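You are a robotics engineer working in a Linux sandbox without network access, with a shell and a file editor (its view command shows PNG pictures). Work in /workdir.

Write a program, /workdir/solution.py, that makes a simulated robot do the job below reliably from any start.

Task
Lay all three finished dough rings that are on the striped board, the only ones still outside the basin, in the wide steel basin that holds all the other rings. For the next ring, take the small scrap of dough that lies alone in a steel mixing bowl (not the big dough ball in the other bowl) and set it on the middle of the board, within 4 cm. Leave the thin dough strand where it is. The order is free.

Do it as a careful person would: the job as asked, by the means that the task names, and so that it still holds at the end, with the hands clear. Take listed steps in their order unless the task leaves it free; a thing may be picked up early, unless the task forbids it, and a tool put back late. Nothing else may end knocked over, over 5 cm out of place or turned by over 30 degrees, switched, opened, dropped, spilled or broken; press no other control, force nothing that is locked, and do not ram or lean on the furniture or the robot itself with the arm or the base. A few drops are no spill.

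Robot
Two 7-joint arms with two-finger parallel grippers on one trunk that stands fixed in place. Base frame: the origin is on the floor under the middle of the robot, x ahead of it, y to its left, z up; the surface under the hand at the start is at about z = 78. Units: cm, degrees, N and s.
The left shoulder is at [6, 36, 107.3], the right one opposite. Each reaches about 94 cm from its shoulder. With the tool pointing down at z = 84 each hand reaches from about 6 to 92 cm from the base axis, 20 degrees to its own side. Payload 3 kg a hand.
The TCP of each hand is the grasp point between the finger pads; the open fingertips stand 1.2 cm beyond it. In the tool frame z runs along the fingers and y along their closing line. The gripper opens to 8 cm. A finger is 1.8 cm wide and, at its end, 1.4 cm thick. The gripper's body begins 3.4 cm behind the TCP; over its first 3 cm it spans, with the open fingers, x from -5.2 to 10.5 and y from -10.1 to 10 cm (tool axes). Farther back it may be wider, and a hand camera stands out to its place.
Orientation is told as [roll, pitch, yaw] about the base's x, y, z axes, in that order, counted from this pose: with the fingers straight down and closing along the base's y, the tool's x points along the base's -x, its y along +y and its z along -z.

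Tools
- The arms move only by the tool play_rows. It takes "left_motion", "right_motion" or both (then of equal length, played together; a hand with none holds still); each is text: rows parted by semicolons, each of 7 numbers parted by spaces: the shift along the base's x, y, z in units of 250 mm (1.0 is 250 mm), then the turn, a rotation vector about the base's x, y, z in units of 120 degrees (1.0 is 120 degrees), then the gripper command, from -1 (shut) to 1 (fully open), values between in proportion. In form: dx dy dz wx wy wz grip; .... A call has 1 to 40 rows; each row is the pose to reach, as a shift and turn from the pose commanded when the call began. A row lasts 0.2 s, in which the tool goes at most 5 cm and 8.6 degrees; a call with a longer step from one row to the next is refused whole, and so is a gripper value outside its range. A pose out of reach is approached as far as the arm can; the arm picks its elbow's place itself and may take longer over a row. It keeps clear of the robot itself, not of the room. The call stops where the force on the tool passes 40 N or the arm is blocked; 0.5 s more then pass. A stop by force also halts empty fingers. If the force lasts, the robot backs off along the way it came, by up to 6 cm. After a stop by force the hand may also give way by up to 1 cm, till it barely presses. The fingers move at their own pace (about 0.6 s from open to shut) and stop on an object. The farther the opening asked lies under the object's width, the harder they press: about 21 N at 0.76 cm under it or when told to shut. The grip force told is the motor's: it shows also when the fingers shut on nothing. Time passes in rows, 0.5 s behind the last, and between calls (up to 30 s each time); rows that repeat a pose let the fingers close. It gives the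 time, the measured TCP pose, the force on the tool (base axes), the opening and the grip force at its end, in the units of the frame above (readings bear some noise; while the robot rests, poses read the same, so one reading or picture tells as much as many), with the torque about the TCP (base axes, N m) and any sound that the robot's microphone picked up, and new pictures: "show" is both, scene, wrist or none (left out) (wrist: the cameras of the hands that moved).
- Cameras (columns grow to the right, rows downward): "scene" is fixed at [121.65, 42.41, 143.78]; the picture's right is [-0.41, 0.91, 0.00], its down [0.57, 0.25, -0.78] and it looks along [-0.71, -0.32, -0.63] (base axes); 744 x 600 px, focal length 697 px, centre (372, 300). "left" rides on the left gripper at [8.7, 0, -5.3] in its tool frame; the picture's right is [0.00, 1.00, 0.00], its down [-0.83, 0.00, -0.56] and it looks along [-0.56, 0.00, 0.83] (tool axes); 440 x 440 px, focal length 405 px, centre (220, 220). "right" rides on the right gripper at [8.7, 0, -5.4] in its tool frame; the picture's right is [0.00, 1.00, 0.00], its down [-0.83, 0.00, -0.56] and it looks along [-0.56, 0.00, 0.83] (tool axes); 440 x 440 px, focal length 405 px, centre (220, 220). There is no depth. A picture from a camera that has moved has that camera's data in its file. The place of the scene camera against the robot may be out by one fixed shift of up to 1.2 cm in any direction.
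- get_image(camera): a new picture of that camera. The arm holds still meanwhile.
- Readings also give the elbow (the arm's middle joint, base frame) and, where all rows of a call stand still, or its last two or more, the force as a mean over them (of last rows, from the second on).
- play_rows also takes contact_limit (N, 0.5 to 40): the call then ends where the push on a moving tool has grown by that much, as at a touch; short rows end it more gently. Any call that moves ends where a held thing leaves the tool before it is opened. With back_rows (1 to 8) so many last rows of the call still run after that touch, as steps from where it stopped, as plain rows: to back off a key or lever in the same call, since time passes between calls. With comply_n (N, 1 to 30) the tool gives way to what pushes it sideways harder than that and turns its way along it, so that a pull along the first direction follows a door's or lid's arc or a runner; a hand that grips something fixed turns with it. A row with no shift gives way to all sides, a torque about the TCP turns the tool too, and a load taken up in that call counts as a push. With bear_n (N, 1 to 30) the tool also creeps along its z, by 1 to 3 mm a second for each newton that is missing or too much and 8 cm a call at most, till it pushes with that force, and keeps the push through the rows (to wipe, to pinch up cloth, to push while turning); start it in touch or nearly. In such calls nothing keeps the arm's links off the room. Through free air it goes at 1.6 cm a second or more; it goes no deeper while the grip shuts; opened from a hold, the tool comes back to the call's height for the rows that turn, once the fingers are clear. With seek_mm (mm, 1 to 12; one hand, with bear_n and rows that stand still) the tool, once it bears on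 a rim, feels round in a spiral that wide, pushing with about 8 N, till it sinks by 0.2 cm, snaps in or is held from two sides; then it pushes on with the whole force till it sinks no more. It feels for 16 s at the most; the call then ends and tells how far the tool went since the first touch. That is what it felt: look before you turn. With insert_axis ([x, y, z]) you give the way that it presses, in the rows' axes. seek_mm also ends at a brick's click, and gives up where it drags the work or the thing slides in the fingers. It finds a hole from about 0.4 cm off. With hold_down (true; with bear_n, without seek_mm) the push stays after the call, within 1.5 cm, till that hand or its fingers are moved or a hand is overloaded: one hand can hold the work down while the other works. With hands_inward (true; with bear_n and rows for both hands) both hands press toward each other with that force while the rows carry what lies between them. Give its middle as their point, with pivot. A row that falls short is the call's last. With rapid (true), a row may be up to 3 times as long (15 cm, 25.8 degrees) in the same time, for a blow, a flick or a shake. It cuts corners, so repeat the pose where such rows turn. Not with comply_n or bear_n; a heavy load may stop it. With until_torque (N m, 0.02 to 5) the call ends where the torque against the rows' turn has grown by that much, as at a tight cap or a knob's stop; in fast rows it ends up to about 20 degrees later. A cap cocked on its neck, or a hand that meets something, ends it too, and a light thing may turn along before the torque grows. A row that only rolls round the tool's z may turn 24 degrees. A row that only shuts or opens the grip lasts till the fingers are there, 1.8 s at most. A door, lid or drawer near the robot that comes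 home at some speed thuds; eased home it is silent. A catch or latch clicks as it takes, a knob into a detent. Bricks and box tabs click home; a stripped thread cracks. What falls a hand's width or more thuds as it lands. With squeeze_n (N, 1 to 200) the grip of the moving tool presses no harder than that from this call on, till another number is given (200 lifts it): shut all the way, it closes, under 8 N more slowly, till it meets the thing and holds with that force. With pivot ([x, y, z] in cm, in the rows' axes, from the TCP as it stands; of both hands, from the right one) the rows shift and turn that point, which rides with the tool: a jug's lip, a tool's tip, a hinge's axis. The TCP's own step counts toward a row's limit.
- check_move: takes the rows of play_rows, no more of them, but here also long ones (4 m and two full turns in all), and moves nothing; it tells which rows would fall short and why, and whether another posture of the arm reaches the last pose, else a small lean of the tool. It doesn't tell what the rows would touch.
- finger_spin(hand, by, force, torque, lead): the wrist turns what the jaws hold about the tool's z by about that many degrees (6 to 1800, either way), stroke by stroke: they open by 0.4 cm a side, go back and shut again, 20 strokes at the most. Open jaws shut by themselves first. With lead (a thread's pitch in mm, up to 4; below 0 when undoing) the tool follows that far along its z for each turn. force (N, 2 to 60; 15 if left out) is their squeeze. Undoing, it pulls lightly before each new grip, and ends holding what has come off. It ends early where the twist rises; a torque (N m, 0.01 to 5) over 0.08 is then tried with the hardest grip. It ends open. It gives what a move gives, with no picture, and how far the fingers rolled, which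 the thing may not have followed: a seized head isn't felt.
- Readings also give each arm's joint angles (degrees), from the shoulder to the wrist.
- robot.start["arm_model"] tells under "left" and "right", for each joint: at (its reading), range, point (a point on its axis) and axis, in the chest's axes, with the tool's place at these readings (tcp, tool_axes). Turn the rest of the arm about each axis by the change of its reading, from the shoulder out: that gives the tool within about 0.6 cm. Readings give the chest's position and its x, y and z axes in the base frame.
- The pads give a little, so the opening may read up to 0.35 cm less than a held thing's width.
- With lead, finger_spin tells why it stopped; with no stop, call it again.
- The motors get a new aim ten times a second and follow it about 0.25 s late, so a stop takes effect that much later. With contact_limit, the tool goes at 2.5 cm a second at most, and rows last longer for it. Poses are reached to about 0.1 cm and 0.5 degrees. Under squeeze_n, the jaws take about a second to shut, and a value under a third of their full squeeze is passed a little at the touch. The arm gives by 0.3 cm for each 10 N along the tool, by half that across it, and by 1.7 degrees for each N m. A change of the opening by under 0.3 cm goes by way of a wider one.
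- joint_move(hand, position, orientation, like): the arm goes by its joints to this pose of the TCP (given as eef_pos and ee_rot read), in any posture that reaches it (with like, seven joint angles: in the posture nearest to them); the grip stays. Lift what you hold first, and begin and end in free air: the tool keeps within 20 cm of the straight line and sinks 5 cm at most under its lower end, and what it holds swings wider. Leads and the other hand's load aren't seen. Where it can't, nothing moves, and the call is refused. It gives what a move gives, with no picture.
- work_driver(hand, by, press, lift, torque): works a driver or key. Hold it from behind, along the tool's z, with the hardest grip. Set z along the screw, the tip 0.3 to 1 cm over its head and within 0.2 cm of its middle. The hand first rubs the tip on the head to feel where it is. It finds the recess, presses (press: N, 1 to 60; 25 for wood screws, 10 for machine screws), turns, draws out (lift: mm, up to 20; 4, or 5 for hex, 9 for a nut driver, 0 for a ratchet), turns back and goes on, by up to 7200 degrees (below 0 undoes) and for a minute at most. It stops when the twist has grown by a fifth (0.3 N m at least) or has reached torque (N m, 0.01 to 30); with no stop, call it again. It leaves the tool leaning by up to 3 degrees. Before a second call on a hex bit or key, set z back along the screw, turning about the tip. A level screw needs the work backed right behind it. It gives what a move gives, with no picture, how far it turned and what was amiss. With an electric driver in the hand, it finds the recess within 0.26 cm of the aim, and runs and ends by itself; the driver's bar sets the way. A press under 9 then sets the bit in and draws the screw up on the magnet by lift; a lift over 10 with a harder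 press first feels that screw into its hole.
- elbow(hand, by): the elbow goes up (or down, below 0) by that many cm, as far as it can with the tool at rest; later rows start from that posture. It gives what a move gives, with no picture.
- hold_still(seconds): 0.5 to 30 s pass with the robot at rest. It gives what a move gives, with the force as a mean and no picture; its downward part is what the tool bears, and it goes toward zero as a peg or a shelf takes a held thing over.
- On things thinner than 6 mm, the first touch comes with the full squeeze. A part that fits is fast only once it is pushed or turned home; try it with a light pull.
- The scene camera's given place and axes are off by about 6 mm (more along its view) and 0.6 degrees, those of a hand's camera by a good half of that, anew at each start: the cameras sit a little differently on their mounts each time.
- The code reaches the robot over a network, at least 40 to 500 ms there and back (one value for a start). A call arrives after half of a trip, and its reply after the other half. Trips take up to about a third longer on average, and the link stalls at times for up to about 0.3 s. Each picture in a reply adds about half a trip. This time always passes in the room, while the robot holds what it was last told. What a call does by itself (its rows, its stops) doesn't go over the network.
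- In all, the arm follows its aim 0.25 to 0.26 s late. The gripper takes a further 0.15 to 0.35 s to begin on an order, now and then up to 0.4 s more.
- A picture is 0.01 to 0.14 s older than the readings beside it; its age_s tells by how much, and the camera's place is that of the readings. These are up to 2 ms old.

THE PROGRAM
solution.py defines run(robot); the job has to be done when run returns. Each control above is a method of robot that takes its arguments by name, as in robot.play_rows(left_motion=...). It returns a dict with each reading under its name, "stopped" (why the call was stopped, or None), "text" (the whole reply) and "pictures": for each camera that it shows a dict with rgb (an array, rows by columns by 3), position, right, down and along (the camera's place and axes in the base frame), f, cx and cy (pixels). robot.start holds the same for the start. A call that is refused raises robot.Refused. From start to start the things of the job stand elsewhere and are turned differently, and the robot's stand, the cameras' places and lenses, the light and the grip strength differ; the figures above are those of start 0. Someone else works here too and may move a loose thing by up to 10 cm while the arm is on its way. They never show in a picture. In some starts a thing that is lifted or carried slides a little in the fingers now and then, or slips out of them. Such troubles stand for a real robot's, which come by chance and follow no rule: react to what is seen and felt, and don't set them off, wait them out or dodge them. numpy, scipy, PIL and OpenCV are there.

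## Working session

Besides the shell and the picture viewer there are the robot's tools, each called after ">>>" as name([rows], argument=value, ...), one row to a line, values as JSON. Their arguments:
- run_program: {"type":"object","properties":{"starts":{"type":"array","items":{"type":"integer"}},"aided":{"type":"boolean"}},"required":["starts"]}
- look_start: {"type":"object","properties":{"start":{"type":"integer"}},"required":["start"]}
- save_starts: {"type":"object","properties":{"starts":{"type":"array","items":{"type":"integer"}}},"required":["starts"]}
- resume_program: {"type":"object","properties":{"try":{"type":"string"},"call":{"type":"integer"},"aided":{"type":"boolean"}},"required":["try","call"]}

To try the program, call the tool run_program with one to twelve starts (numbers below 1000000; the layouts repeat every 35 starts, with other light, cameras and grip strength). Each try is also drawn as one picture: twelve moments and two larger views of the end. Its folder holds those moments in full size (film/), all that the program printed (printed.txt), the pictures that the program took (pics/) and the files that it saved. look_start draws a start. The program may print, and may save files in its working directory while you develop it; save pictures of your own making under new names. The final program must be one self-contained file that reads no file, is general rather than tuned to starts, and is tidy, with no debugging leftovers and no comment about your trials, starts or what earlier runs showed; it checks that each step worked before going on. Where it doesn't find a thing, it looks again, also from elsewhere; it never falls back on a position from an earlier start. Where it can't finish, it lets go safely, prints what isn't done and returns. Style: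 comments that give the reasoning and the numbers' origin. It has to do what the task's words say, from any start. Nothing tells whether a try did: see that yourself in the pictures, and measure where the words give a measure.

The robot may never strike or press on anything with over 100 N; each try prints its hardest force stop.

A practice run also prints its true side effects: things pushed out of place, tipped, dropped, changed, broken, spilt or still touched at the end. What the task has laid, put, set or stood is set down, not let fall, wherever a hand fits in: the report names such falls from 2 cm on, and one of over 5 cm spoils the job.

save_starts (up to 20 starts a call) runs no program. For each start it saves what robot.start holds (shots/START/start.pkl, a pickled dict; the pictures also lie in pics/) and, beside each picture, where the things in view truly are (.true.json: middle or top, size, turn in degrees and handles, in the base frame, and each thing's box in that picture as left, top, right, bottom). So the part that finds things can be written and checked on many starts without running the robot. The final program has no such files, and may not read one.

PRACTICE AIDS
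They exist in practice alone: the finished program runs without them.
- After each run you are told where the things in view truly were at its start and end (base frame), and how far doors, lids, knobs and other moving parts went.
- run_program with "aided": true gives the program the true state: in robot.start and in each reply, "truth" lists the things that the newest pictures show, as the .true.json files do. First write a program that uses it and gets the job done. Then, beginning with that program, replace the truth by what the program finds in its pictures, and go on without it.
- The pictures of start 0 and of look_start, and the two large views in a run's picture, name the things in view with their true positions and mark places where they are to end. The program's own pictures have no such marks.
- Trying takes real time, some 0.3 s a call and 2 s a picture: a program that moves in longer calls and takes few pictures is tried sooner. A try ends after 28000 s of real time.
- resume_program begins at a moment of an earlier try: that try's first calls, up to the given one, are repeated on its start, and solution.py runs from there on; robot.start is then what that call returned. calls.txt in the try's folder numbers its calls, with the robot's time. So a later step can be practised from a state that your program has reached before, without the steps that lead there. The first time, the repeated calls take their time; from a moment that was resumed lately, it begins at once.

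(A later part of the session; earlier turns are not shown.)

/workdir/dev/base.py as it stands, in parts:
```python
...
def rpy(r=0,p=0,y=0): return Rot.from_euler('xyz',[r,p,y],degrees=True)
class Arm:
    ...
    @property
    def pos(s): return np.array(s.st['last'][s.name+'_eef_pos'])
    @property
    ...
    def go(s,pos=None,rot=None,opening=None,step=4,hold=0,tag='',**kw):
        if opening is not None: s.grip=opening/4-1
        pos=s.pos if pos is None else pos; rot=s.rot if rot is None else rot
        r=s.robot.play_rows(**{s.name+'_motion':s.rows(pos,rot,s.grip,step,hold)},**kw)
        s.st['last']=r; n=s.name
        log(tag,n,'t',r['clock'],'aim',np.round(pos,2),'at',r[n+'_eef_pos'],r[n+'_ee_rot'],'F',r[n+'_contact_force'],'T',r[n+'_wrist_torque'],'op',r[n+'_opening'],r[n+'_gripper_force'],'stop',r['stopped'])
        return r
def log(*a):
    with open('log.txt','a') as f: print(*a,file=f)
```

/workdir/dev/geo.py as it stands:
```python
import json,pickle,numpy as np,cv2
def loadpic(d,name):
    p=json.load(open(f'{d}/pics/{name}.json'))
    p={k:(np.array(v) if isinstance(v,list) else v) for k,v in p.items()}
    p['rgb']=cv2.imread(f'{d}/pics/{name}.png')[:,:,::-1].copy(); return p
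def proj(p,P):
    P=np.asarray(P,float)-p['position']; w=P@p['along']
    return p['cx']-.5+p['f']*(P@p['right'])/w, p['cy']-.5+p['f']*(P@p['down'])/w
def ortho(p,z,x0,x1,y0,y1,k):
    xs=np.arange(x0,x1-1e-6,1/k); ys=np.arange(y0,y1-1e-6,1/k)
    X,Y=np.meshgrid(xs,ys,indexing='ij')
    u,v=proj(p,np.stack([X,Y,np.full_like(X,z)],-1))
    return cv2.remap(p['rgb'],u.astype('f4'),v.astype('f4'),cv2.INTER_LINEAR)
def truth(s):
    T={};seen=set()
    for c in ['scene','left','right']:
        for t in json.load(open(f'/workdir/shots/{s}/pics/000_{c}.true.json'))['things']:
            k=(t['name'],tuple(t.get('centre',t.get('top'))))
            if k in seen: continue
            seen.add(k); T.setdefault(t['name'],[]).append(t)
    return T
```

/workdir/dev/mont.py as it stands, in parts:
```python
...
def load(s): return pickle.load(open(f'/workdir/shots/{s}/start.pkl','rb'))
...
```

```bash
cd /workdir; grep -E "^ right" runs/005_start7/printed.txt | sed -n 16,24p | sed -E 's/T \[.*\] op/op/' | cut -c1-150; python3 - <<'E'
import pickle,numpy as np,cv2
ims=[]
for s in (2,4,7):
    L=pickle.load(open(f'runs/005_start{s}/log.pkl','rb')); D={}
    for t,r in L: D.setdefault(t,r)
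    ims+= [D['survey']['pictures']['right']['rgb'],D['survey']['pictures']['left']['rgb'],D['basin_high']['pictures']['right']['rgb'],D['bowl_high']['pictures']['left']['rgb']]
cv2.imwrite('dev/t.png',np.vstack([np.hstack(ims[i:i+4]) for i in range(0,len(ims),4)])[:,:,::-1])
E
```

```text
 right t 30.1 aim [49.  12.  82.5] at [49.05, 12.06, 82.53] [0.0, 0.0, 0.1] F [0.2, -0.3, -0.7] op 4.0 0.0 stop None
 right t 31.9 aim [49. 12. 80.] at [48.97, 12.01, 80.81] [0.0, 0.0, 0.1] F [0.0, -0.2, 0.3] op 4.0 0.1 stop stopped in row 6 (right hand): the force o
 right t 32.9 aim [49.   12.   80.86] at [48.99, 12.0, 80.82] [0.0, 0.0, 0.0] F [0.2, -0.2, -0.5] op 4.0 0.1 stop None
 right t 35.1 aim [48.99 12.   80.82] at [48.99, 12.0, 80.84] [0.0, 0.0, 0.0] F [0.3, 0.4, -0.6] op 2.19 0.1 stop None
 right t 36.5 aim [49.  12.  81.8] at [48.96, 11.85, 81.88] [0.0, -0.1, 0.1] F [-0.2, 0.0, -0.6] op 1.9 0.1 stop None
 right t 37.4 aim [49. 12. 84.] at [49.09, 12.06, 83.91] [0.0, -0.1, 0.0] F [1.1, 0.8, -0.7] op 1.9 0.1 stop None
 right t 38.5 aim [49.  12.  89.5] at [49.1, 12.03, 89.46] [0.0, -0.1, 0.1] F [1.1, 0.3, 0.0] op 1.9 0.0 stop None
 right t 40.9 aim [ 68.7 -17.5  89.5] at [68.67, -17.61, 89.55] [0.2, 0.2, -0.2] F [0.0, 0.2, 0.2] op 1.9 0.0 stop None
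 right t 42.1 aim [ 68.7 -17.5  81. ] at [68.66, -17.59, 80.89] [0.1, 0.0, -0.3] F [0.1, -0.1, 0.4] op 1.9 0.0 stop None
```

View /workdir/dev/t.png

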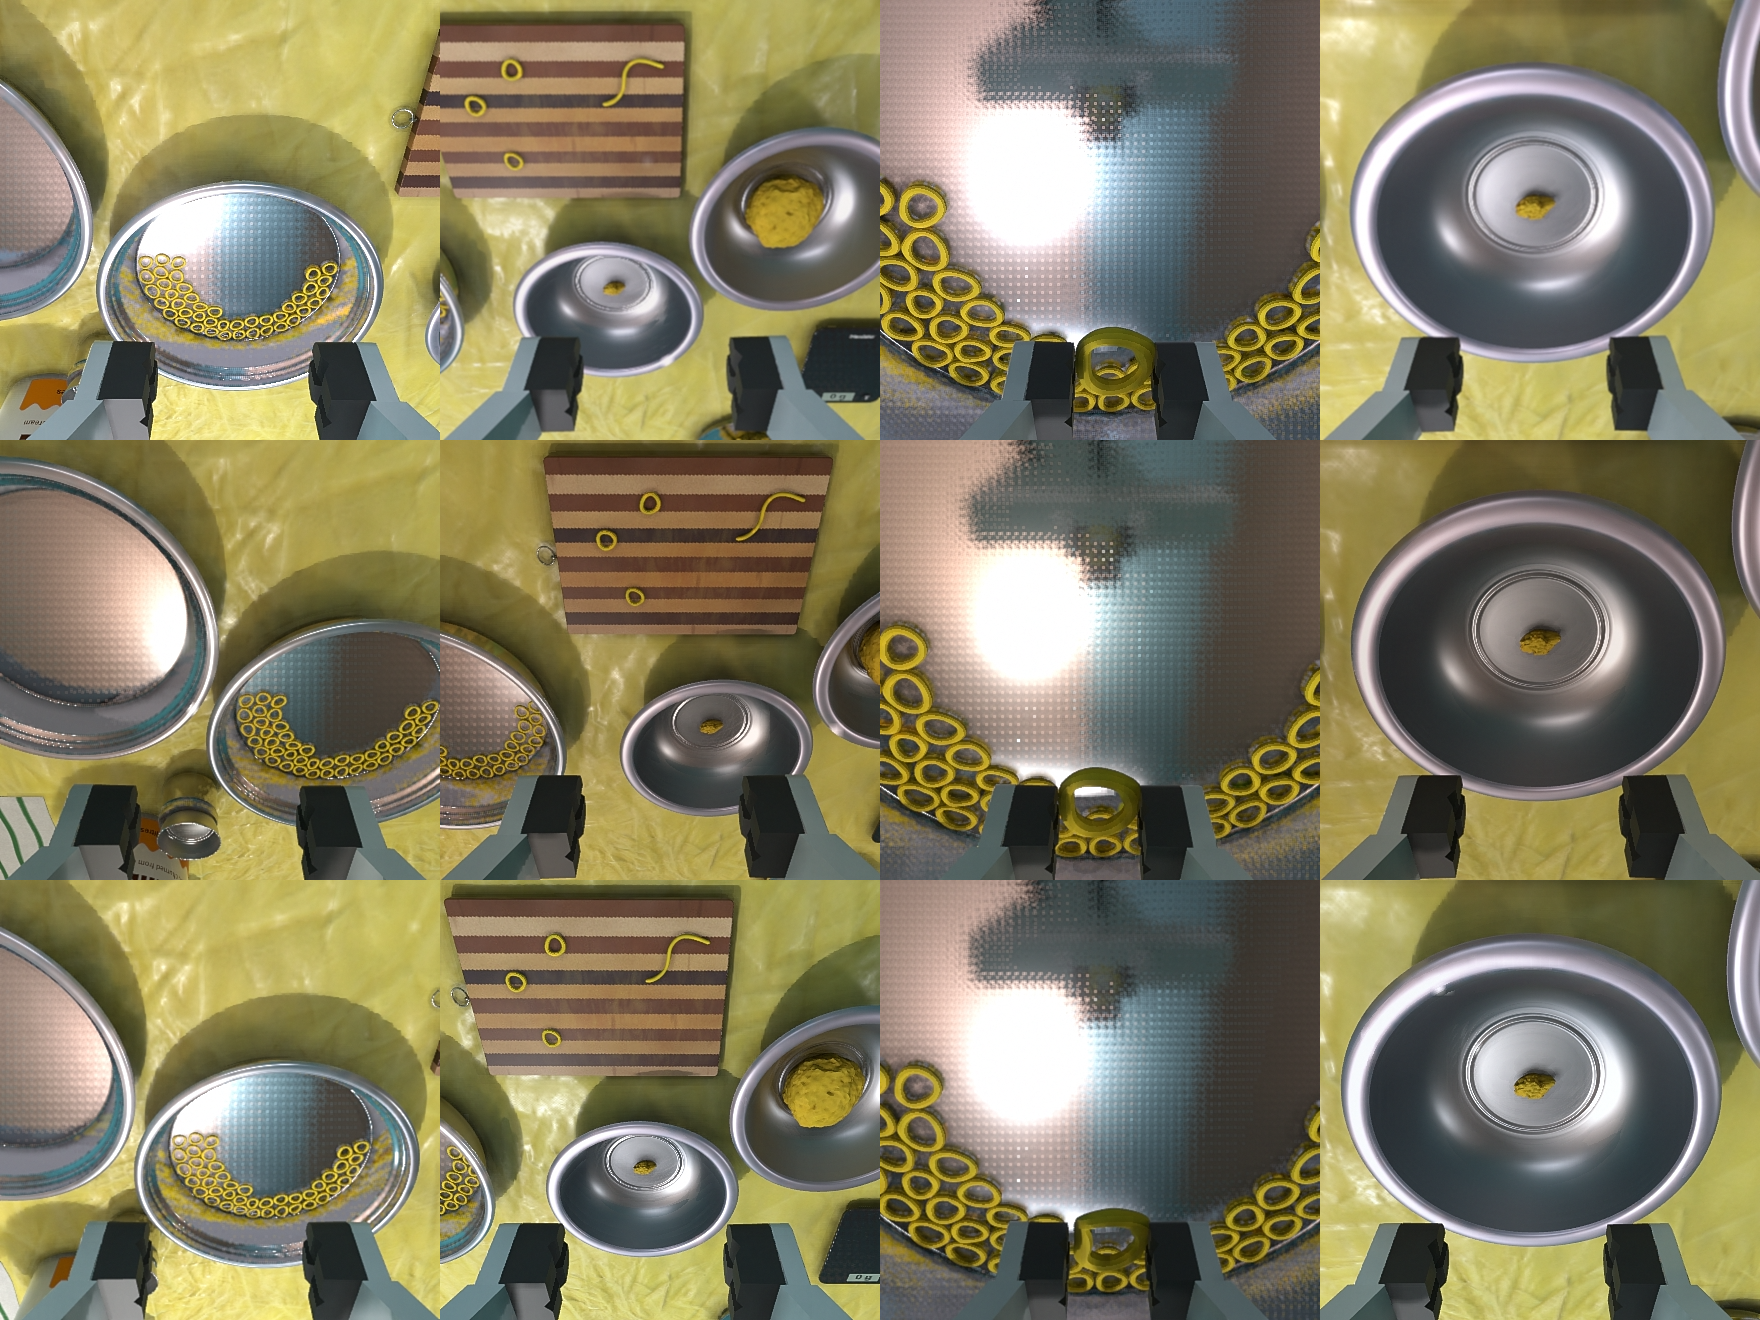

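```bash
cd /workdir; cat >> dev/geo.py <<'E'
def runlog(run,s):
    return pickle.load(open(f'/workdir/runs/{run}_start{s}/log.pkl','rb'))
def tile(ims,n,path='/workdir/dev/t.png'):
    ims=[np.dstack([i]*3) if i.ndim==2 else i for i in ims]
    h=max(i.shape[0] for i in ims); w=max(i.shape[1] for i in ims)
    ims=[cv2.copyMakeBorder(np.ascontiguousarray(i),0,h-i.shape[0],0,w-i.shape[1],0) for i in ims]
    while len(ims)%n: ims.append(ims[0]*0)
    cv2.imwrite(path,np.vstack([np.hstack(ims[i:i+n]) for i in range(0,len(ims),n)])[:,:,::-1])
E
python3 - <<'E'
import sys; sys.path.insert(0,'dev')
from geo import *
ims=[]
for s in range(1,9):
    L=runlog('005',s)
    H=np.zeros((220,220,3),'f4')
    for t,r in L:
        if t in('survey','ring_high','ring_low','ring_lift','scrap_high','basin_after','board_high'):
            for c,p in r['pictures'].items():
                if c=='scene': continue
                a=np.log(cv2.GaussianBlur(p['rgb'].astype('f4'),(0,0),.8)+6)
                rg=a[...,0]-a[...,1]; gb=a[...,1]-a[...,2]
                h=np.histogram2d(rg.ravel(),gb.ravel(),220,[[-.3,.8],[-.3,1.9]])[0]
                H[...,{'survey':1,'basin_after':2,'scrap_high':2}.get(t,0)]+=h
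    im=np.uint8(np.clip(np.log1p(H)*40,0,255)); im=cv2.resize(im,None,fx=2,fy=2,interpolation=0)
    for v in (0,.1,.2,.3,.4): im[int((v+.3)*400)]|=60
    for v in (0,.25,.5,.75,1,1.5): im[:,int((v+.3)*200)]|=60
    cv2.putText(im,str(s),(3,14),0,.5,(255,255,255),1); ims.append(im)
tile(ims,4)
E
```

```text
(no output)
```

View /workdir/dev/t.png

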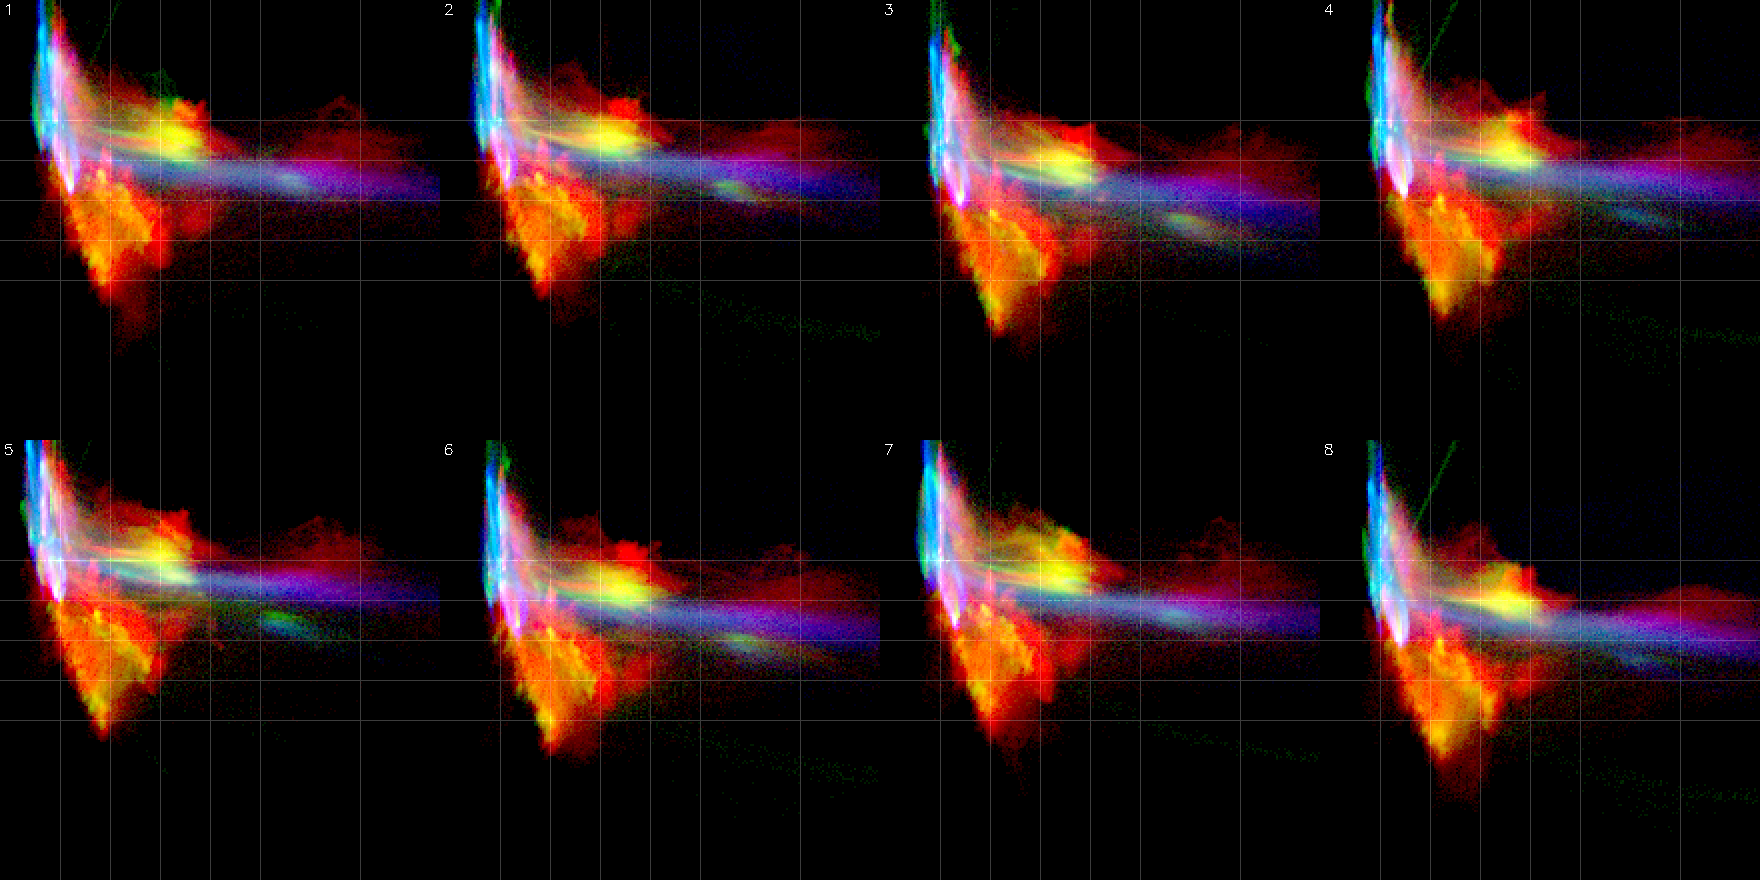

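```bash
cd /workdir; python3 - <<'E'
import sys; sys.path.insert(0,'dev')
from geo import *
from scipy.spatial.transform import Rotation as Rot
ims=[]
for s in range(1,9):
    L=runlog('005',s); r=dict(L[::-1])['survey']
    for h in('left','right'):
        p=r['pictures'][h]; R=Rot.from_euler('xyz',r[h+'_ee_rot'],degrees=True).as_matrix()@np.diag([-1,1,-1])
        Z,Y=np.meshgrid(np.arange(2,-2,-1/50),np.arange(-4.5,4.5,1/50),indexing='ij')
        P=np.stack([Y*0+.9,Y,Z],-1)@R.T+r[h+'_eef_pos']
        u,v=proj(p,P); im=cv2.remap(p['rgb'],u.astype('f4'),v.astype('f4'),cv2.INTER_LINEAR)
        im=np.uint8(255*(im/255)**.7)
        im[40,::4]=(255,0,0); im[100,::4]=(255,0,0); im[150,::4]=(255,0,0)
        for y in(-3,-2,2,3): im[::4,int((y+4.5)*50)]=(255,0,0)
        cv2.putText(im,f'{s}{h} {r[h+"_opening"]}',(3,14),0,.5,(255,255,255),1); ims.append(im)
        print(s,h,((p['position']-r[h+'_eef_pos'])@R).round(2),end=' | ')
tile(ims,4)
E
```

```text
1 left [ 8.7   0.03 -5.29] | 1 right [ 8.79 -0.05 -5.24] | 2 left [ 8.62  0.   -5.2 ] | 2 right [ 8.64 -0.02 -5.29] | 3 left [ 8.61 -0.03 -5.2 ] | 3 right [ 8.24 -0.03 -4.73] | 4 left [ 8.65 -0.02 -5.28] | 4 right [ 8.61  0.03 -5.29] | 5 left [ 8.64 -0.02 -5.26] | 5 right [ 8.59 -0.01 -5.28] | 6 left [ 8.69  0.03 -5.28] | 6 right [ 8.71 -0.06 -5.27] | 7 left [ 8.62  0.04 -5.3 ] | 7 right [ 8.65  0.04 -5.3 ] | 8 left [ 8.69 -0.03 -5.3 ] | 8 right [ 8.6  -0.03 -5.29] | 
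```

View /workdir/dev/t.png

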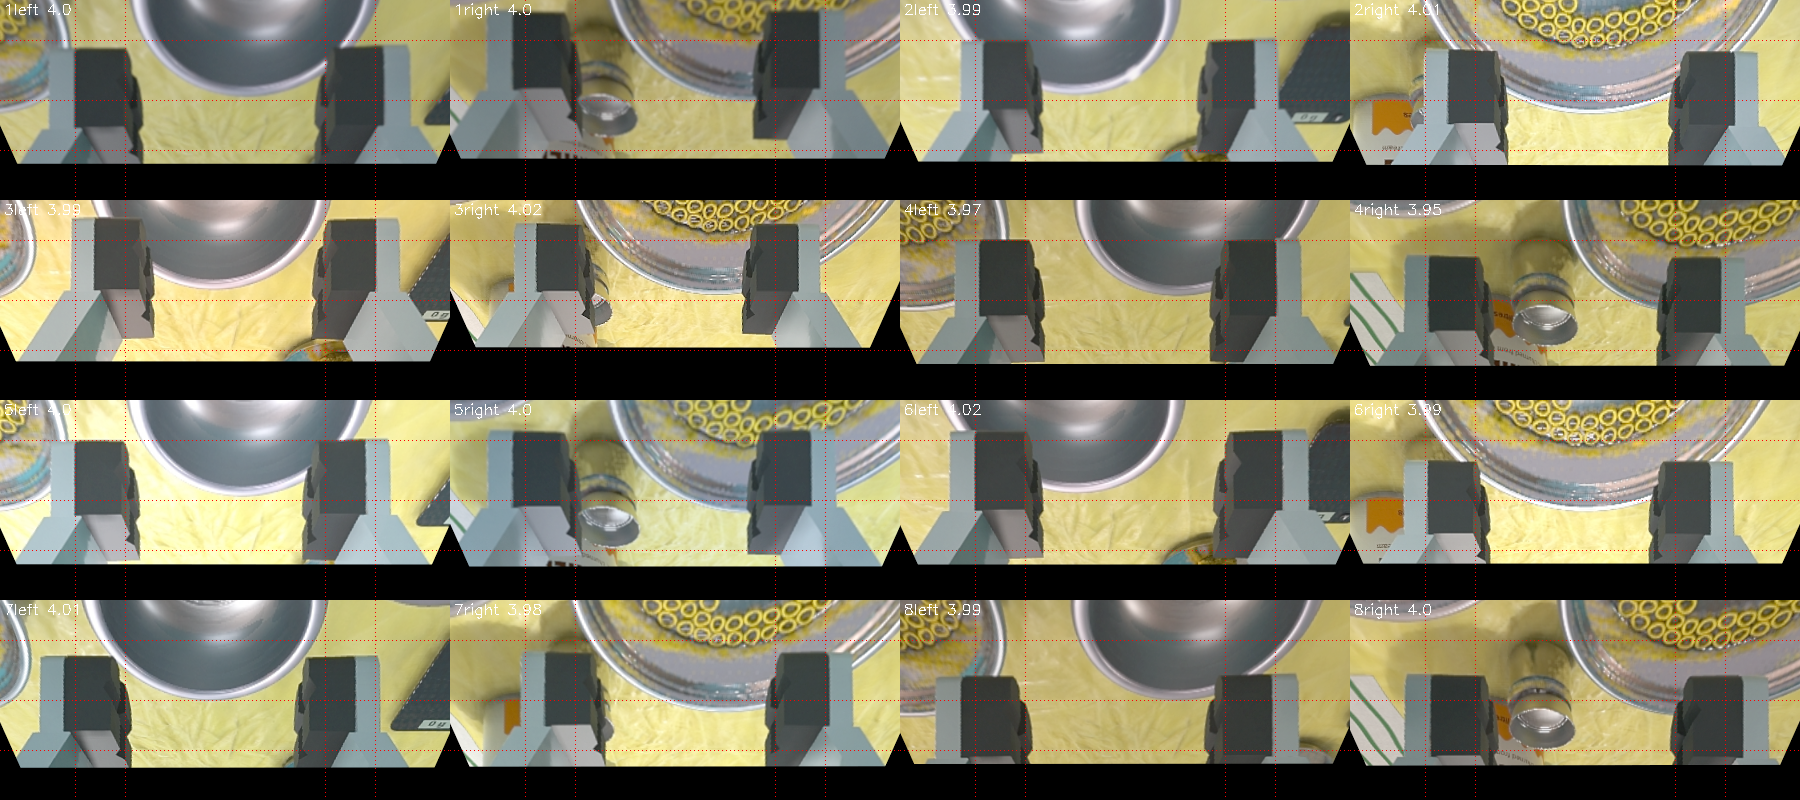

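```bash
cd /workdir; python3 - <<'E'
import sys; sys.path.insert(0,'dev')
from geo import *
ims=[]
for s,h,plane in [(7,'right','x'),(7,'left','x'),(33,'right','x'),(6,'right','y'),(1,'right','y')]:
    d=pickle.load(open(f'shots/{s}/start.pkl','rb')); p=d['pictures']['scene']; e=np.array(d[h+'_eef_pos'])
    Z,A=np.meshgrid(np.arange(16,-3,-1/18),np.arange(-12,12,1/14.5),indexing='ij')
    P=np.stack([-A,A*0,Z],-1)+e if plane=='x' else np.stack([A*0+3,A,Z],-1)+e
    u,v=proj(p,P); im=cv2.remap(p['rgb'],u.astype('f4'),v.astype('f4'),cv2.INTER_CUBIC)
    for z in(0,3.4,6.4): im[int((16-z)*18),::3]=(255,0,0)
    for a in(-10,-5,0,5,10): im[::3,int((a+12)*14.5)]=(255,0,0)
    ims.append(im); print(s,p['position'],e)
tile(ims,5)
E
cat dev/base.py > solution.py; cat >> solution.py <<'E'
def run(robot):
    st={'last':robot.start}
    L,R=Arm(robot,'left',st),Arm(robot,'right',st)
    R.go([35,-40,115])
    log(robot.check_move(left_motion='2 0 -0.8 0 0 0 0'))
    scrap=np.array([t for t in robot.start['truth'] if t['name']=='dough scrap'][0]['centre'])
    c=scrap[:2]-[.2,.1]
    def bowl():
        r=robot.get_image(camera='scene')
        return min([np.array(t['centre'][:2]) for t in r['truth'] if t['name']=='steel mixing bowl'] or [c*0],key=lambda b:np.linalg.norm(b-c))
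    L.go([*c,92],rpy(),opening=8)
    for d in ([0,1.5],[0,3],[0,-1.5],[0,-3],[-1.5,0],[-3,0],[-4.5,0],[2,0],[3.5,0],[5,0],[6.5,0]):
        L.go([*(c+d),92],opening=7,hold=1)
        L.go([*(c+d),88.5],hold=1)
        r=L.go([*(c+d),80.0],step=.3,contact_limit=1.5)
        log('RES',d,np.round(L.pos-[*c,0],2),r['stopped'] is not None)
        L.go([*(c+d),92])
    log('RES',bowl(),c)
E
```

```text
7 [ 65.9   78.28 139.28] [ 58.1  -12.64 111.33]
7 [ 65.9   78.28 139.28] [ 43.43  27.76 111.5 ]
33 [ 44.89  77.11 142.5 ] [ 51.21 -13.44 111.3 ]
6 [130.72   2.2  139.55] [ 60.39 -27.48 109.45]
1 [120.23   4.09 154.95] [ 51.   -14.61 112.28]
```

>>> run_program(starts=[3], aided=true)

```text
start 3: the program ran to its end; ended at 103 s after 48 calls; force stops 0; side effects: none; picture: runs/008_start3/film.png
truly, at the start (base frame, cm): dough scrap middle [71.2, 23.1, 79.2]; striped board top [44.0, 18.0, 79.6], turned 90.0 degrees; dough ring middle [42.0, 9.0, 79.8]; basin top [68.7, -17.5, 78.4], turned 90.0 degrees; dough ring middle [49.0, 12.0, 79.8]; dough ring middle [38.0, 14.0, 79.8]; steel mixing bowl middle [71.0, 23.0, 82.1], turned 90.0 degrees; striped board middle [44.0, 17.7, 78.8], turned 90.0 degrees; dough strand middle [38.9, 27.0, 79.8]; steel mixing bowl middle [56.0, 47.5, 82.1], turned 90.0 degrees; wide steel basin middle [68.7, -17.5, 82.0], turned 90.0 degrees; dough ball middle [56.5, 47.0, 80.5]; dough ring middle [68.8, -5.9, 78.6]; dough ring middle [73.9, -7.4, 78.6]; dough ring middle [71.7, -6.0, 78.6]; dough ring middle [76.0, -8.8, 78.6]
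truly, at the end (base frame, cm): dough scrap middle [71.2, 23.1, 79.2]; dough ring middle [42.0, 9.0, 79.8]; basin top [68.7, -17.5, 78.4], turned 90.0 degrees; dough ring middle [49.0, 12.0, 79.8]; steel mixing bowl middle [71.0, 23.0, 82.1], turned 91.0 degrees; dough ring middle [72.6, -3.9, 78.6]; dough ring middle [74.9, -4.8, 78.6]; dough ring middle [70.1, -4.0, 78.6]; dough ring middle [67.7, -3.5, 78.6]; dough ring middle [76.8, -6.4, 78.6]; dough ring middle [71.7, -6.0, 78.6]; dough ring middle [68.8, -5.9, 78.6]; dough ring middle [73.9, -7.4, 78.6]; dough ring middle [79.0, -7.8, 78.6]; dough ball middle [56.5, 47.0, 80.5]; steel mixing bowl middle [56.0, 47.5, 82.1], turned 90.0 degrees
truly, parts that move: hanging ring turns from -1 (shut) to 100 (open) degrees: -0.4 at the start, -0.4 to -0.4 on the way, -0.4 at the end
```

```bash
cd /workdir; sed -n 2p runs/008_start3/log.txt | cut -c1-700; grep RES runs/008_start3/log.txt
```

```text
{'stopped': None, 'text': 'left hand would fall short: row 1 (row 1: the arm is stretched; short by 20.2 cm and 0.0 degrees; no clear posture reaches the last pose from here)', 'left hand would fall short': 'row 1 (row 1: the arm is stretched; short by 20.2 cm and 0.0 degrees; no clear posture reaches the last pose from here)', 'truth': [{'name': 'dough scrap', 'centre': [71.2, 23.1, 79.2], 'corners': [[70.2, 22.8, 79.3], [71.4, 21.5, 79.2], [72.5, 23.6, 78.8], [70.9, 24.9, 79.2]], 'top_z': 80.1}, {'name': 'striped board', 'top': [44.0, 18.0, 79.6], 'size': [27.0, 18.0], 'yaw': 90.0}, {'name': 'dough ring', 'centre': [42.0, 9.0, 79.8], 'corners': [[41.0, 8.5, 80.0], [42.7, 8.1, 79.6], [43.0,
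RES [0, 1.5] [-2.000e-02  1.670e+00  8.189e+01] True
RES [0, 3] [2.000e-02 3.040e+00 8.266e+01] True
RES [0, -1.5] [ 6.000e-02 -1.520e+00  8.187e+01] True
RES [0, -3] [-4.000e-02 -2.980e+00  8.269e+01] True
RES [-1.5, 0] [-1.450e+00  7.000e-02  8.033e+01] True
RES [-3, 0] [-2.970e+00 -4.000e-02  8.127e+01] True
RES [-4.5, 0] [-4.46  0.13 81.68] True
RES [2, 0] [ 2.1  -0.14 80.04] False
RES [3.5, 0] [ 3.570e+00 -1.000e-02  8.092e+01] True
RES [5, 0] [ 4.850e+00 -1.000e-02  8.209e+01] True
RES [6.5, 0] [ 6.6  -0.18 82.68] True
RES [71. 23.] [71. 23.]
```

View /workdir/dev/t.png

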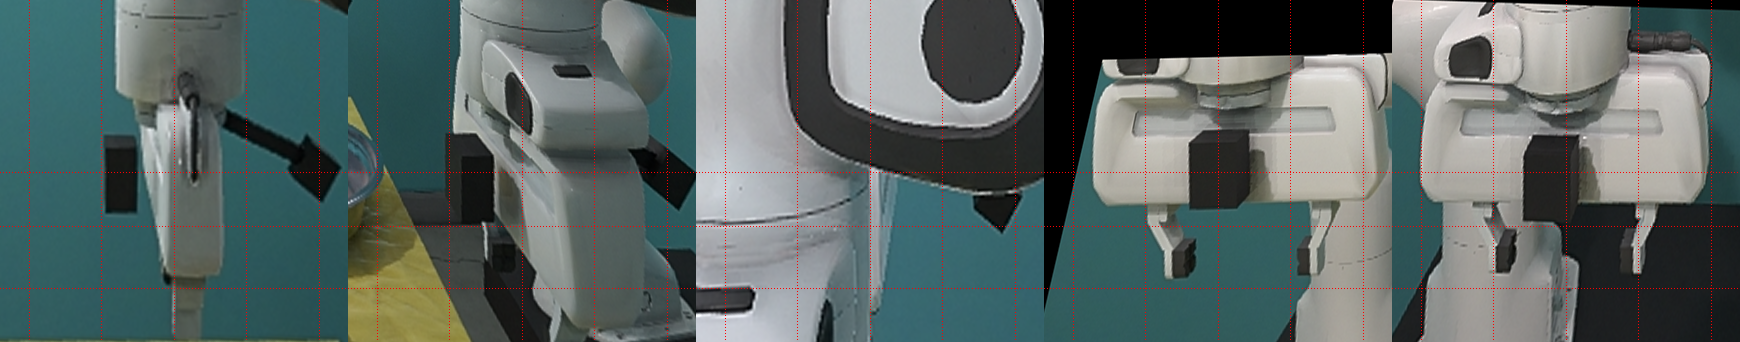

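```bash
cd /workdir; cat > dev/p1_head.py <<'E'
"""Lay the three dough rings from the striped board in the basin with the other
rings, then set the dough scrap from its mixing bowl on the middle of the board.

Dough is plastic and gives way to about a newton. So the jaws are never shut on
it: they go to an opening a few millimetres under the width measured in the hand
camera, and pictures rather than forces tell whether a piece is held or laid.

Units are cm, degrees and N; places are in the base frame unless said otherwise.
"""
from dataclasses import dataclass

import cv2
import numpy as np
from scipy import ndimage, signal
from scipy.spatial.transform import Rotation

# ---------------------------------------------------------------- the things
# The table's height is the task's. It serves for looking only: every height
# that a grasp or a release depends on is found by touch.
TABLE = 78.0
RING_COUNT = 3

# Sizes of the things, as measured on them.
BOARD_SIZE = (30.0, 21.0)
BOARD_TOP = TABLE + 1.6
RING_HEIGHT = 0.45   # the thickness of its strand; a ring is about 2.4 across
SCRAP_HEIGHT = 1.8   # a scrap is about 3.5 by 2.4

# A steel vessel's inside as (radius, height over the table): from the middle of
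# its floor to the floor's edge, up the wall and out to the edge of the rim.
BASIN = ((0, 0.4), (15.5, 0.4), (18.0, 7.9), (19.5, 7.9))
BOWL = ((0, 0.4), (5.8, 0.4), (8.6, 2.2), (10.5, 5.1), (11.8, 7.5), (12.3, 8.2), (13.5, 8.2))

# ----------------------------------------------------------------- the robot
SHOULDERS = {"left": np.array([6.0, 36.0]), "right": np.array([6.0, -36.0])}
REACH = 80.0             # level reach from the shoulder with the tool down (task's figures)
TIP = 1.2                # the fingertips stand this far beyond the TCP
FINGER_WIDTH = 1.8
FINGER_THICKNESS = 1.4
TOOL_DOWN = Rotation.from_euler("y", 180, degrees=True)   # the tool's axes at ee_rot 0

E
cat > dev/p2_see.py <<'E'

# ==================================================================== seeing
def level_grid(centre, half, step, z):
    """Points of a level square; the array's rows run along x, its columns along y."""
    ticks = np.arange(-round(half / step), round(half / step) + 1) * step
    x, y = np.meshgrid(centre[0] + ticks, centre[1] + ticks, indexing="ij")
    return np.dstack([x, y, np.full_like(x, z)])


def distance(a, b):
    """Level distance between points, or between arrays of them."""
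    return np.linalg.norm(np.asarray(a)[..., :2] - np.asarray(b)[..., :2], axis=-1)


class Camera:
    """What is learnt about one camera: its colour cast and its mounting error."""

    # Colours are judged by log(R/G), "red", and log(G/B), "yellow", which shade
    # and exposure leave alone. The tablecloth is the colour reference.
    CLOTH = np.array([0.06, 0.62])

    def __init__(self):
        self.cast = np.zeros(2)
        self.shift = np.zeros(3)   # true minus given place, in the camera's own axes

    def tones(self, rgb):
        """Per pixel: log brightness, and (red, yellow) without the cast."""
        # The blur calms the grain and the 6 keeps the ratios of dark pixels tame.
        logs = np.log(cv2.GaussianBlur(rgb.astype(np.float32), (0, 0), 0.7) + 6)
        return logs.mean(axis=2), (-np.diff(logs, axis=2) - self.cast).astype(np.float32)

    def learn_cast(self, rgb):
        """Take the cast from the cloth, the commonest colour of a wide view."""
        offsets = self.tones(rgb)[1].reshape(-1, 2) - self.CLOTH
        near = np.all(np.abs(offsets) < (0.13, 0.22), axis=1)
        if near.mean() > 0.05:
            self.cast = self.cast + np.median(offsets[near], axis=0)


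class View:
    """One picture, sorted into materials, with the geometry to measure in it."""

    def __init__(self, picture, camera, hand=None):
        self.axes = np.array([picture["right"], picture["down"], picture["along"]], float)
        self.origin = np.array(picture["position"], float) + camera.shift @ self.axes
        self.focal = picture["f"]
        self.middle = np.array([picture["cx"], picture["cy"]]) - 0.5
        self.hand = hand

        rgb = picture["rgb"]
        self.brightness, colour = camera.tones(rgb)
        red, yellow = colour[..., 0], colour[..., 1]
        # Yellow is about 0 on steel, under 0.65 on wood, 0.45 to 0.85 on the cloth
        # and over 1 on dough; red is under 0.15 on the cloth and over 0.17 on wood.
        # Where green is burnt out, dough reads paler than it is.
        burnt = rgb[..., 1] > 235
        self.dough = ((yellow > 0.95) | (burnt & (yellow > 0.7))) & (red < 0.3)
        self.wood = (red > 0.17) & (yellow > 0.08) & ~self.dough
        self.cloth = (red < 0.15) & (yellow > 0.3)
        self.steel = (yellow < 0.25) & ~self.wood
        self.seen = np.ones(red.shape, np.uint8)
        if hand is not None:
            self._hide_fingers()

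    def _hide_fingers(self):
        """Mark the pixels that the hand's own fingers cover."""
        inner = self.hand.opening / 2
        for side in (-1, 1):
            # A finger, with a small margin; towards its root it spreads outwards.
            corners = [(x, side * (inner + y), z) for x in (-1.0, 1.0)
                       for y, z in ((0, TIP + 0.1), (1.6, TIP + 0.1), (0, -3.0), (4.0, -3.0))]
            outline = self.pixels(self.hand.to_base(corners)).round().astype(np.int32)
            cv2.fillConvexPoly(self.seen, cv2.convexHull(outline), 0)

    def pixels(self, points):
        """Column and row of points; those behind the camera go off the picture."""
        local = (np.asarray(points, float) - self.origin) @ self.axes.T
        place = self.middle + self.focal * local[..., :2] / np.maximum(local[..., 2:], 0.1)
        return np.where(local[..., 2:] > 0.1, np.clip(place, -9999, 9999), -9999)

    def sample(self, image, points):
        """An image's values at a 2-D array of points; 0 outside the picture."""
        return cv2.remap(image.astype(np.float32), self.pixels(points).astype(np.float32),
                         None, cv2.INTER_LINEAR)

    def evidence(self, material, against, points):
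        """+1 where the points show one material, -1 where the other, 0 otherwise."""
        return self.sample((material.astype(np.float32) - against) * self.seen, points)

    def crossing(self, points, z):
        """Where the lines of sight to the points pass the height z."""
        rays = np.asarray(points, float) - self.origin
        return self.origin + rays * (z - self.origin[2]) / rays[..., 2:]

    def dough_between_fingers(self):
        """Share of the gap between the fingertips that shows dough."""
        half = self.hand.opening / 2 - 0.1
        x, y = np.meshgrid(np.linspace(-1.1, 1.1, 20), np.linspace(-half, half, 30))
        gap = np.dstack([x, y, np.full_like(x, TIP - 0.3)])
        return float(self.sample(self.dough, self.hand.to_base(gap)).mean())


def find_camera_shift(views):
    """The mounting error of a hand camera, from the pads in its own pictures.

    The face of a pad is a black rectangle, with a pale metal strip on its outer
    side and the pale finger behind it. The shift that puts the most contrast on
    these edges makes the camera true where it matters: at the fingertips.
    """
    # Pairs of (dark, pale) points 0.05 cm either side of an edge, given as the
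    # distance from the gripping face and the tool's z.
    outer, front, back, gap = 0.98, 1.17, -0.3, 0.05
    pairs = [((outer - gap, z), (outer + gap, z)) for z in np.linspace(-0.1, 1.0, 6)]
    pairs += [((y, front - gap), (y, front + gap)) for y in np.linspace(0.2, 0.8, 4)]
    pairs += [((y, back + gap), (y, back - gap)) for y in (0.7, 0.85)]

    def contrast(shifts):
        total = 0
        for view in views:
            marks = view.hand.to_base([(FINGER_WIDTH / 2, side * (view.hand.opening / 2 + y), z)
                                       for side in (-1, 1) for pair in pairs for y, z in pair])
            values = view.sample(view.brightness, marks[None] - (shifts @ view.axes)[:, None])
            total = total + np.clip(values[:, 1::2] - values[:, ::2], -0.3, 1.0).mean(axis=1)
        return total / len(views)

    # A coarse search over four times the stated error, then a fine one round its best.
    best = np.zeros(3)
    for spans, steps in (((1.0, 1.0, 1.5), (0.07, 0.07, 0.15)), ((0.12, 0.12, 0.3), (0.015, 0.015, 0.05))):
        ticks = [np.arange(-span, span + step / 2, step) for span, step in zip(spans, steps)]
        shifts = best + np.stack(np.meshgrid(*ticks), axis=-1).reshape(-1, 3)
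        scores = contrast(shifts)
        # The edges are blurred, so the score has a flat top: take its middle.
        top = shifts[scores > scores.max() - 0.02]
        best = top[np.linalg.norm(top - shifts[scores.argmax()], axis=1) < 0.4].mean(axis=0)
    return best if scores.max() > 0.3 else None


@dataclass
class Vessel:
    profile: tuple       # BASIN or BOWL
    centre: np.ndarray
    fit: float           # how well a rim was seen there, 0 to 1
    dough: float         # cm2 of dough seen on its floor

    @property
    def radius(self):
        return self.profile[-1][0]

    @property
    def rim(self):
        return TABLE + self.profile[-1][1]

    def height(self, points):
        """Height of the steel, or beside it the table, under the points."""
        radii, heights = zip(*self.profile)
        return TABLE + np.interp(distance(points, self.centre), radii, heights, right=0)

    def clearance(self, points):
        """Distance of points from the steel; below 0 for those in or under it."""
        outline = np.array(self.profile + ((self.radius, 0),))
        section = np.stack([distance(points, self.centre), points[..., 2] - TABLE], axis=-1)
        gaps = []
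        for start, end in zip(outline, outline[1:]):
            edge = end - start
            along = np.clip((section - start) @ edge / (edge @ edge), 0, 1)
            gaps.append(np.linalg.norm(section - start - along[..., None] * edge, axis=-1))
        return np.min(gaps, axis=0) * np.where(points[..., 2] < self.height(points), -1, 1)


def find_vessels(view, profile, around, half, step=0.25):
    """Vessels of one size: circles at rim height with steel inside and none outside."""
    radius, depth = profile[-1]
    band = 1.3   # the width of a rim
    reach = distance(level_grid((0, 0), radius + band, step, 0), (0, 0))
    kernel = (np.abs(reach - radius) < band) * np.clip((radius - reach) / step, -1, 1)
    # The rim is rolled, so its outline lies a little under its top.
    points = level_grid(around, half + radius + band, step, TABLE + depth - 0.3)
    match = signal.fftconvolve(view.evidence(view.steel, ~view.steel, points), kernel, "same")
    shown = signal.fftconvolve(view.sample(view.seen, points), np.abs(kernel), "same")
    # The added fifth of a circle keeps a short arc from passing for a rim.
    fit = match / (shown + 0.2 * np.abs(kernel).sum())
    peaks = (fit == ndimage.maximum_filter(fit, int(radius / step))) & (fit > 0.4)
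    vessels = []
    for centre, quality in zip(points[peaks][:, :2], fit[peaks]):
        floor = level_grid(centre, profile[1][0], 0.2, TABLE + 1.0)
        inside = ((distance(floor, centre) < profile[1][0])
                  & (distance(view.crossing(floor, TABLE + depth), centre) < radius - band))
        dough = view.sample(view.dough, floor)[inside].sum() * 0.2 ** 2
        vessels.append(Vessel(profile, centre, float(quality), float(dough)))
    return vessels


@dataclass
class Board:
    centre: np.ndarray
    yaw: float           # direction of its long side
    fit: float           # share of it that was seen as wood

    def covers(self, points, margin=0.0):
        """Whether the points lie over the board, grown by the margin."""
        cos, sin = np.cos(np.radians(self.yaw)), np.sin(np.radians(self.yaw))
        local = (np.asarray(points)[..., :2] - self.centre) @ [[cos, -sin], [sin, cos]]
        return np.all(np.abs(local) <= np.array(BOARD_SIZE) / 2 + margin, axis=-1)


def find_board(views, around, half, step=0.5):
    """The rectangle that covers the most wood and the least cloth, or None."""
    corner = np.hypot(*BOARD_SIZE) / 2
    points = level_grid(around, half + corner, step, BOARD_TOP)
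    evidence = sum(view.evidence(view.wood, view.cloth & ~view.dough, points) for view in views)
    patch = level_grid((0, 0), corner, step, 0)
    best = None
    for yaw in range(0, 180, 3):
        kernel = Board(np.zeros(2), yaw, 0).covers(patch).astype(np.float32)
        fit = signal.fftconvolve(evidence, kernel / kernel.sum(), "same")
        if best is None or fit.max() > best.fit:
            best = Board(points[fit > fit.max() - 0.003][:, :2].mean(axis=0), yaw, float(fit.max()))
    return best if best.fit > 0.3 else None


class Piece:
    """A piece of dough, as the points that it covers at half its height."""

    def __init__(self, points, step, holed):
        self.points = points[:, :2]
        self.holed = holed
        self.area = len(points) * step ** 2
        angles = np.radians(np.arange(0, 180, 10))
        directions = np.array([np.cos(angles), np.sin(angles)])
        spread = self.points @ directions
        low, high = spread.min(axis=0), spread.max(axis=0)
        self.length = float((high - low).max())
        # The point midway between the outline's extremes, in all directions at once.
        self.centre = np.linalg.lstsq(directions.T, (low + high) / 2, rcond=None)[0]

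    def span(self, direction):
        """The middle and the width of the piece along a level direction."""
        spread = self.points @ direction[:2]
        return (spread.min() + spread.max()) / 2, spread.max() - spread.min()

    @property
    def is_ring(self):
        # A ring covers about 3 cm2; one that is bent or seen aslant may show no hole.
        return 1.7 < self.length < 3.8 and 1.2 < self.area < (5.5 if self.holed else 4.0)

    @property
    def is_scrap(self):
        # The scrap covers about 6 cm2, the big ball over ten times that.
        return not self.holed and 2.2 < self.length < 6.5 and 4.0 <= self.area < 16


def find_pieces(view, around, half, z, step=0.05):
    """The pieces of dough near a place, those cut by the edge of the view left out."""
    points = level_grid(around, half, step, z)
    dough = (view.sample(view.dough, points) > 0.5).astype(np.uint8)
    dough = cv2.morphologyEx(dough, cv2.MORPH_OPEN, np.ones((3, 3), np.uint8))
    cut = ~ndimage.binary_erosion(view.sample(np.ones_like(view.seen), points) > 0.99, iterations=2)
    blobs, _ = ndimage.label(dough)
    pieces = []
    for number, box in enumerate(ndimage.find_objects(blobs), start=1):
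        blob = blobs[box] == number
        if blob.sum() * step ** 2 < 0.3:
            continue
        # A ring's hole is about 1.6 cm2; smaller gaps are creases or glints.
        gaps, count = ndimage.label(ndimage.binary_fill_holes(blob) & ~blob)
        holes = [gaps == i for i in range(1, count + 1) if 0.4 < (gaps == i).sum() * step ** 2 < 3.0]
        whole = Piece(points[box][blob], step, bool(holes))
        if holes and not whole.is_ring:
            # Rings that touch other dough are told apart by their holes.
            for hole in holes:
                ring = blob & (ndimage.distance_transform_edt(~hole) * step < RING_HEIGHT + 0.1)
                if not cut[box][ring].any():
                    pieces.append(Piece(points[box][ring], step, True))
        elif not cut[box][blob].any():
            pieces.append(whole)
    return pieces


def dough_points(view, around, half, z, step=0.1):
    """All the points near a place that show dough."""
    points = level_grid(around, half, step, z)
    return points[ndimage.binary_opening(view.sample(view.dough, points) > 0.5)][:, :2]


@dataclass
class HandPose:
    position: np.ndarray
    axes: np.ndarray     # the tool's x, y and z as columns
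    opening: float

    def to_base(self, points):
        return self.position + np.asarray(points, float) @ self.axes.T

E
cat > dev/off.py <<'E'
import sys,time; sys.path.insert(0,'/workdir/dev')
from geo import *
exec(open('/workdir/dev/p1_head.py').read()+open('/workdir/dev/p2_see.py').read())
np.set_printoptions(precision=2,suppress=True,linewidth=200)
def hp(r,h): return HandPose(np.array(r[h+'_eef_pos']),(Rotation.from_euler('xyz',r[h+'_ee_rot'],degrees=True)*TOOL_DOWN).as_matrix(),r[h+'_opening'])
def view(r,c,cams): return View(r['pictures'][c],cams[c],None if c=='scene' else hp(r,c))
def paint(v):
    im=np.zeros(v.seen.shape+(3,),'u1'); im[v.steel]=(90,90,160); im[v.cloth]=(0,110,0); im[v.wood]=(150,50,30); im[v.dough]=(255,255,0); im[v.seen==0]//=3; return im
E
cat > dev/t1.py <<'E'
from off import *
E=[]
for s in range(1,9):
    L=runlog('005',s); r=dict(L[::-1])['survey']; cams={c:Camera() for c in('scene','left','right')}
    for c in cams: cams[c].learn_cast(r['pictures'][c]['rgb'])
    t=time.time()
    sh={h:find_camera_shift([view(r,h,cams)]) for h in('left','right')}
    alt={h:[find_camera_shift([view(q,h,cams)]) for t_,q in L if h in q['pictures'] and t_ in('ring_high','bowl_high','end')] for h in sh}
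    print(s,[cams[c].cast for c in cams],sh,'spread',[np.abs(np.array([a for a in alt[h] if a is not None])-sh[h]).max(0) for h in sh],[sum(a is None for a in alt[h]) for h in sh])
    for h in sh: cams[h].shift=sh[h]
    for tag,q in L:
        if tag in('ring_high','ring_low','scrap_high','scrap_low'):
            h='right' if 'ring' in tag else 'left'; v=view(q,h,cams); e=v.hand.position
            t=min([t for t in q['truth'] if t['name']==('dough ring' if 'ring' in tag else 'dough scrap')],key=lambda t:distance(t['centre'],e))
            P=find_pieces(v,e,4,79.83 if 'ring' in tag else 79.3)
            if not P: print(tag,'none'); continue
            p=min(P,key=lambda p:distance(p.centre,e))
            E.append((tag,*(p.centre-t['centre'][:2]),p.span(v.hand.axes[:,1])[1],p.area,p.length,p.holed,p.is_ring,p.is_scrap))
for tag in('ring_high','ring_low','scrap_high','scrap_low'):
    a=np.array([e[1:] for e in E if e[0]==tag],float)
    if 'ring' in tag:
        for i in range(3): print(tag,i,a[i::3].mean(0),a[i::3].std(0))
    else: print(tag,a.mean(0),a.std(0))
E
cd dev; time python3 t1.py
```

```text
1 [array([0.03, 0.01]), array([-0.02, -0.06]), array([ 0.01, -0.04])] {'left': array([-0.07,  0.04,  0.51]), 'right': array([ 0.18,  0.42, -0.2 ])} spread [array([0.02, 0.01, 0.02]), array([0.03, 0.01, 0.06])] [0, 0]
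scrap_low none
2 [array([-0.01, -0.06]), array([-0.02, -0.06]), array([-0.  , -0.06])] {'left': array([ 0.15, -0.25, -0.88]), 'right': array([-0.33, -0.22, -0.2 ])} spread [array([0.02, 0.02, 0.05]), array([0.06, 0.03, 0.15])] [0, 0]
3 [array([0.02, 0.02]), array([0.07, 0.  ]), array([0.05, 0.01])] {'left': array([-0.21,  0.12, -0.87]), 'right': array([ 0.17, -0.15, -1.52])} spread [array([0.01, 0.01, 0.06]), array([0.03, 0.04, 0.06])] [0, 0]
4 [array([0.01, 0.05]), array([0.04, 0.03]), array([0.02, 0.02])] {'left': array([-0.04,  0.04,  0.05]), 'right': array([ 0.01, -0.2 ,  0.19])} spread [array([0.01, 0.04, 0.02]), array([0.01, 0.03, 0.09])] [0, 0]
5 [array([-0.01, -0.05]), array([-0.02, -0.07]), array([-0.06, -0.11])] {'left': array([ 0.1 , -0.05, -0.19]), 'right': array([ 0.26,  0.13, -0.13])} spread [array([0.04, 0.02, 0.02]), array([0.01, 0.04, 0.01])] [0, 0]
6 [array([0.02, 0.02]), array([ 0.02, -0.02]), array([ 0.02, -0.01])] {'left': array([-0.06,  0.2 ,  0.17]), 'right': array([ 0.12, -0.38, -0.13])} spread [array([0.01, 0.02, 0.03]), array([0.03, 0.02, 0.05])] [0, 0]
7 [array([-0.03, -0.05]), array([-0.04, -0.04]), array([-0.01, -0.02])] {'left': array([ 0.32, -0.23,  0.1 ]), 'right': array([-0.25, -0.25, -0.2 ])} spread [array([0.05, 0.03, 0.01]), array([0.04, 0.02, 0.07])] [0, 0]
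scrap_low none
8 [array([0.03, 0.05]), array([0.05, 0.03]), array([ 0.05, -0.  ])] {'left': array([ 0.17, -0.23,  1.05]), 'right': array([-0.22, -0.24,  1.03])} spread [array([0.01, 0.04, 0.05]), array([0.03, 0.02, 0.04])] [0, 0]
scrap_low none
ring_high 0 [-0.21  0.02  2.25  2.64  2.4   1.    1.    0.  ] [0.03 0.03 0.02 0.07 0.02 0.   0.   0.  ]
ring_high 1 [-0.23  0.03  2.24  2.78  2.48  1.    1.    0.  ] [0.04 0.05 0.03 0.06 0.02 0.   0.   0.  ]
ring_high 2 [-0.21  0.01  2.21  2.62  2.42  1.    1.    0.  ] [0.02 0.03 0.04 0.07 0.02 0.   0.   0.  ]
ring_low 0 [-0.35  0.04  2.21  3.34  2.56  1.    1.    0.  ] [0.04 0.03 0.02 0.14 0.04 0.   0.   0.  ]
ring_low 1 [-0.35  0.03  2.14  3.31  2.69  1.    1.    0.  ] [0.02 0.02 0.04 0.17 0.04 0.   0.   0.  ]
ring_low 2 [-0.34  0.02  2.15  3.13  2.58  1.    1.    0.  ] [0.02 0.02 0.   0.1  0.04 0.   0.   0.  ]
scrap_high [0.1  0.11 2.25 5.63 3.65 0.   0.   1.  ] [0.05 0.09 0.04 0.09 0.04 0.   0.   0.  ]
scrap_low [0.09 0.16 2.2  7.21 4.47 0.   0.   1.  ] [0.05 0.05 0.   0.14 0.07 0.   0.   0.  ]
real	0m13.393s
user	0m11.475s
sys	0m2.083s
```

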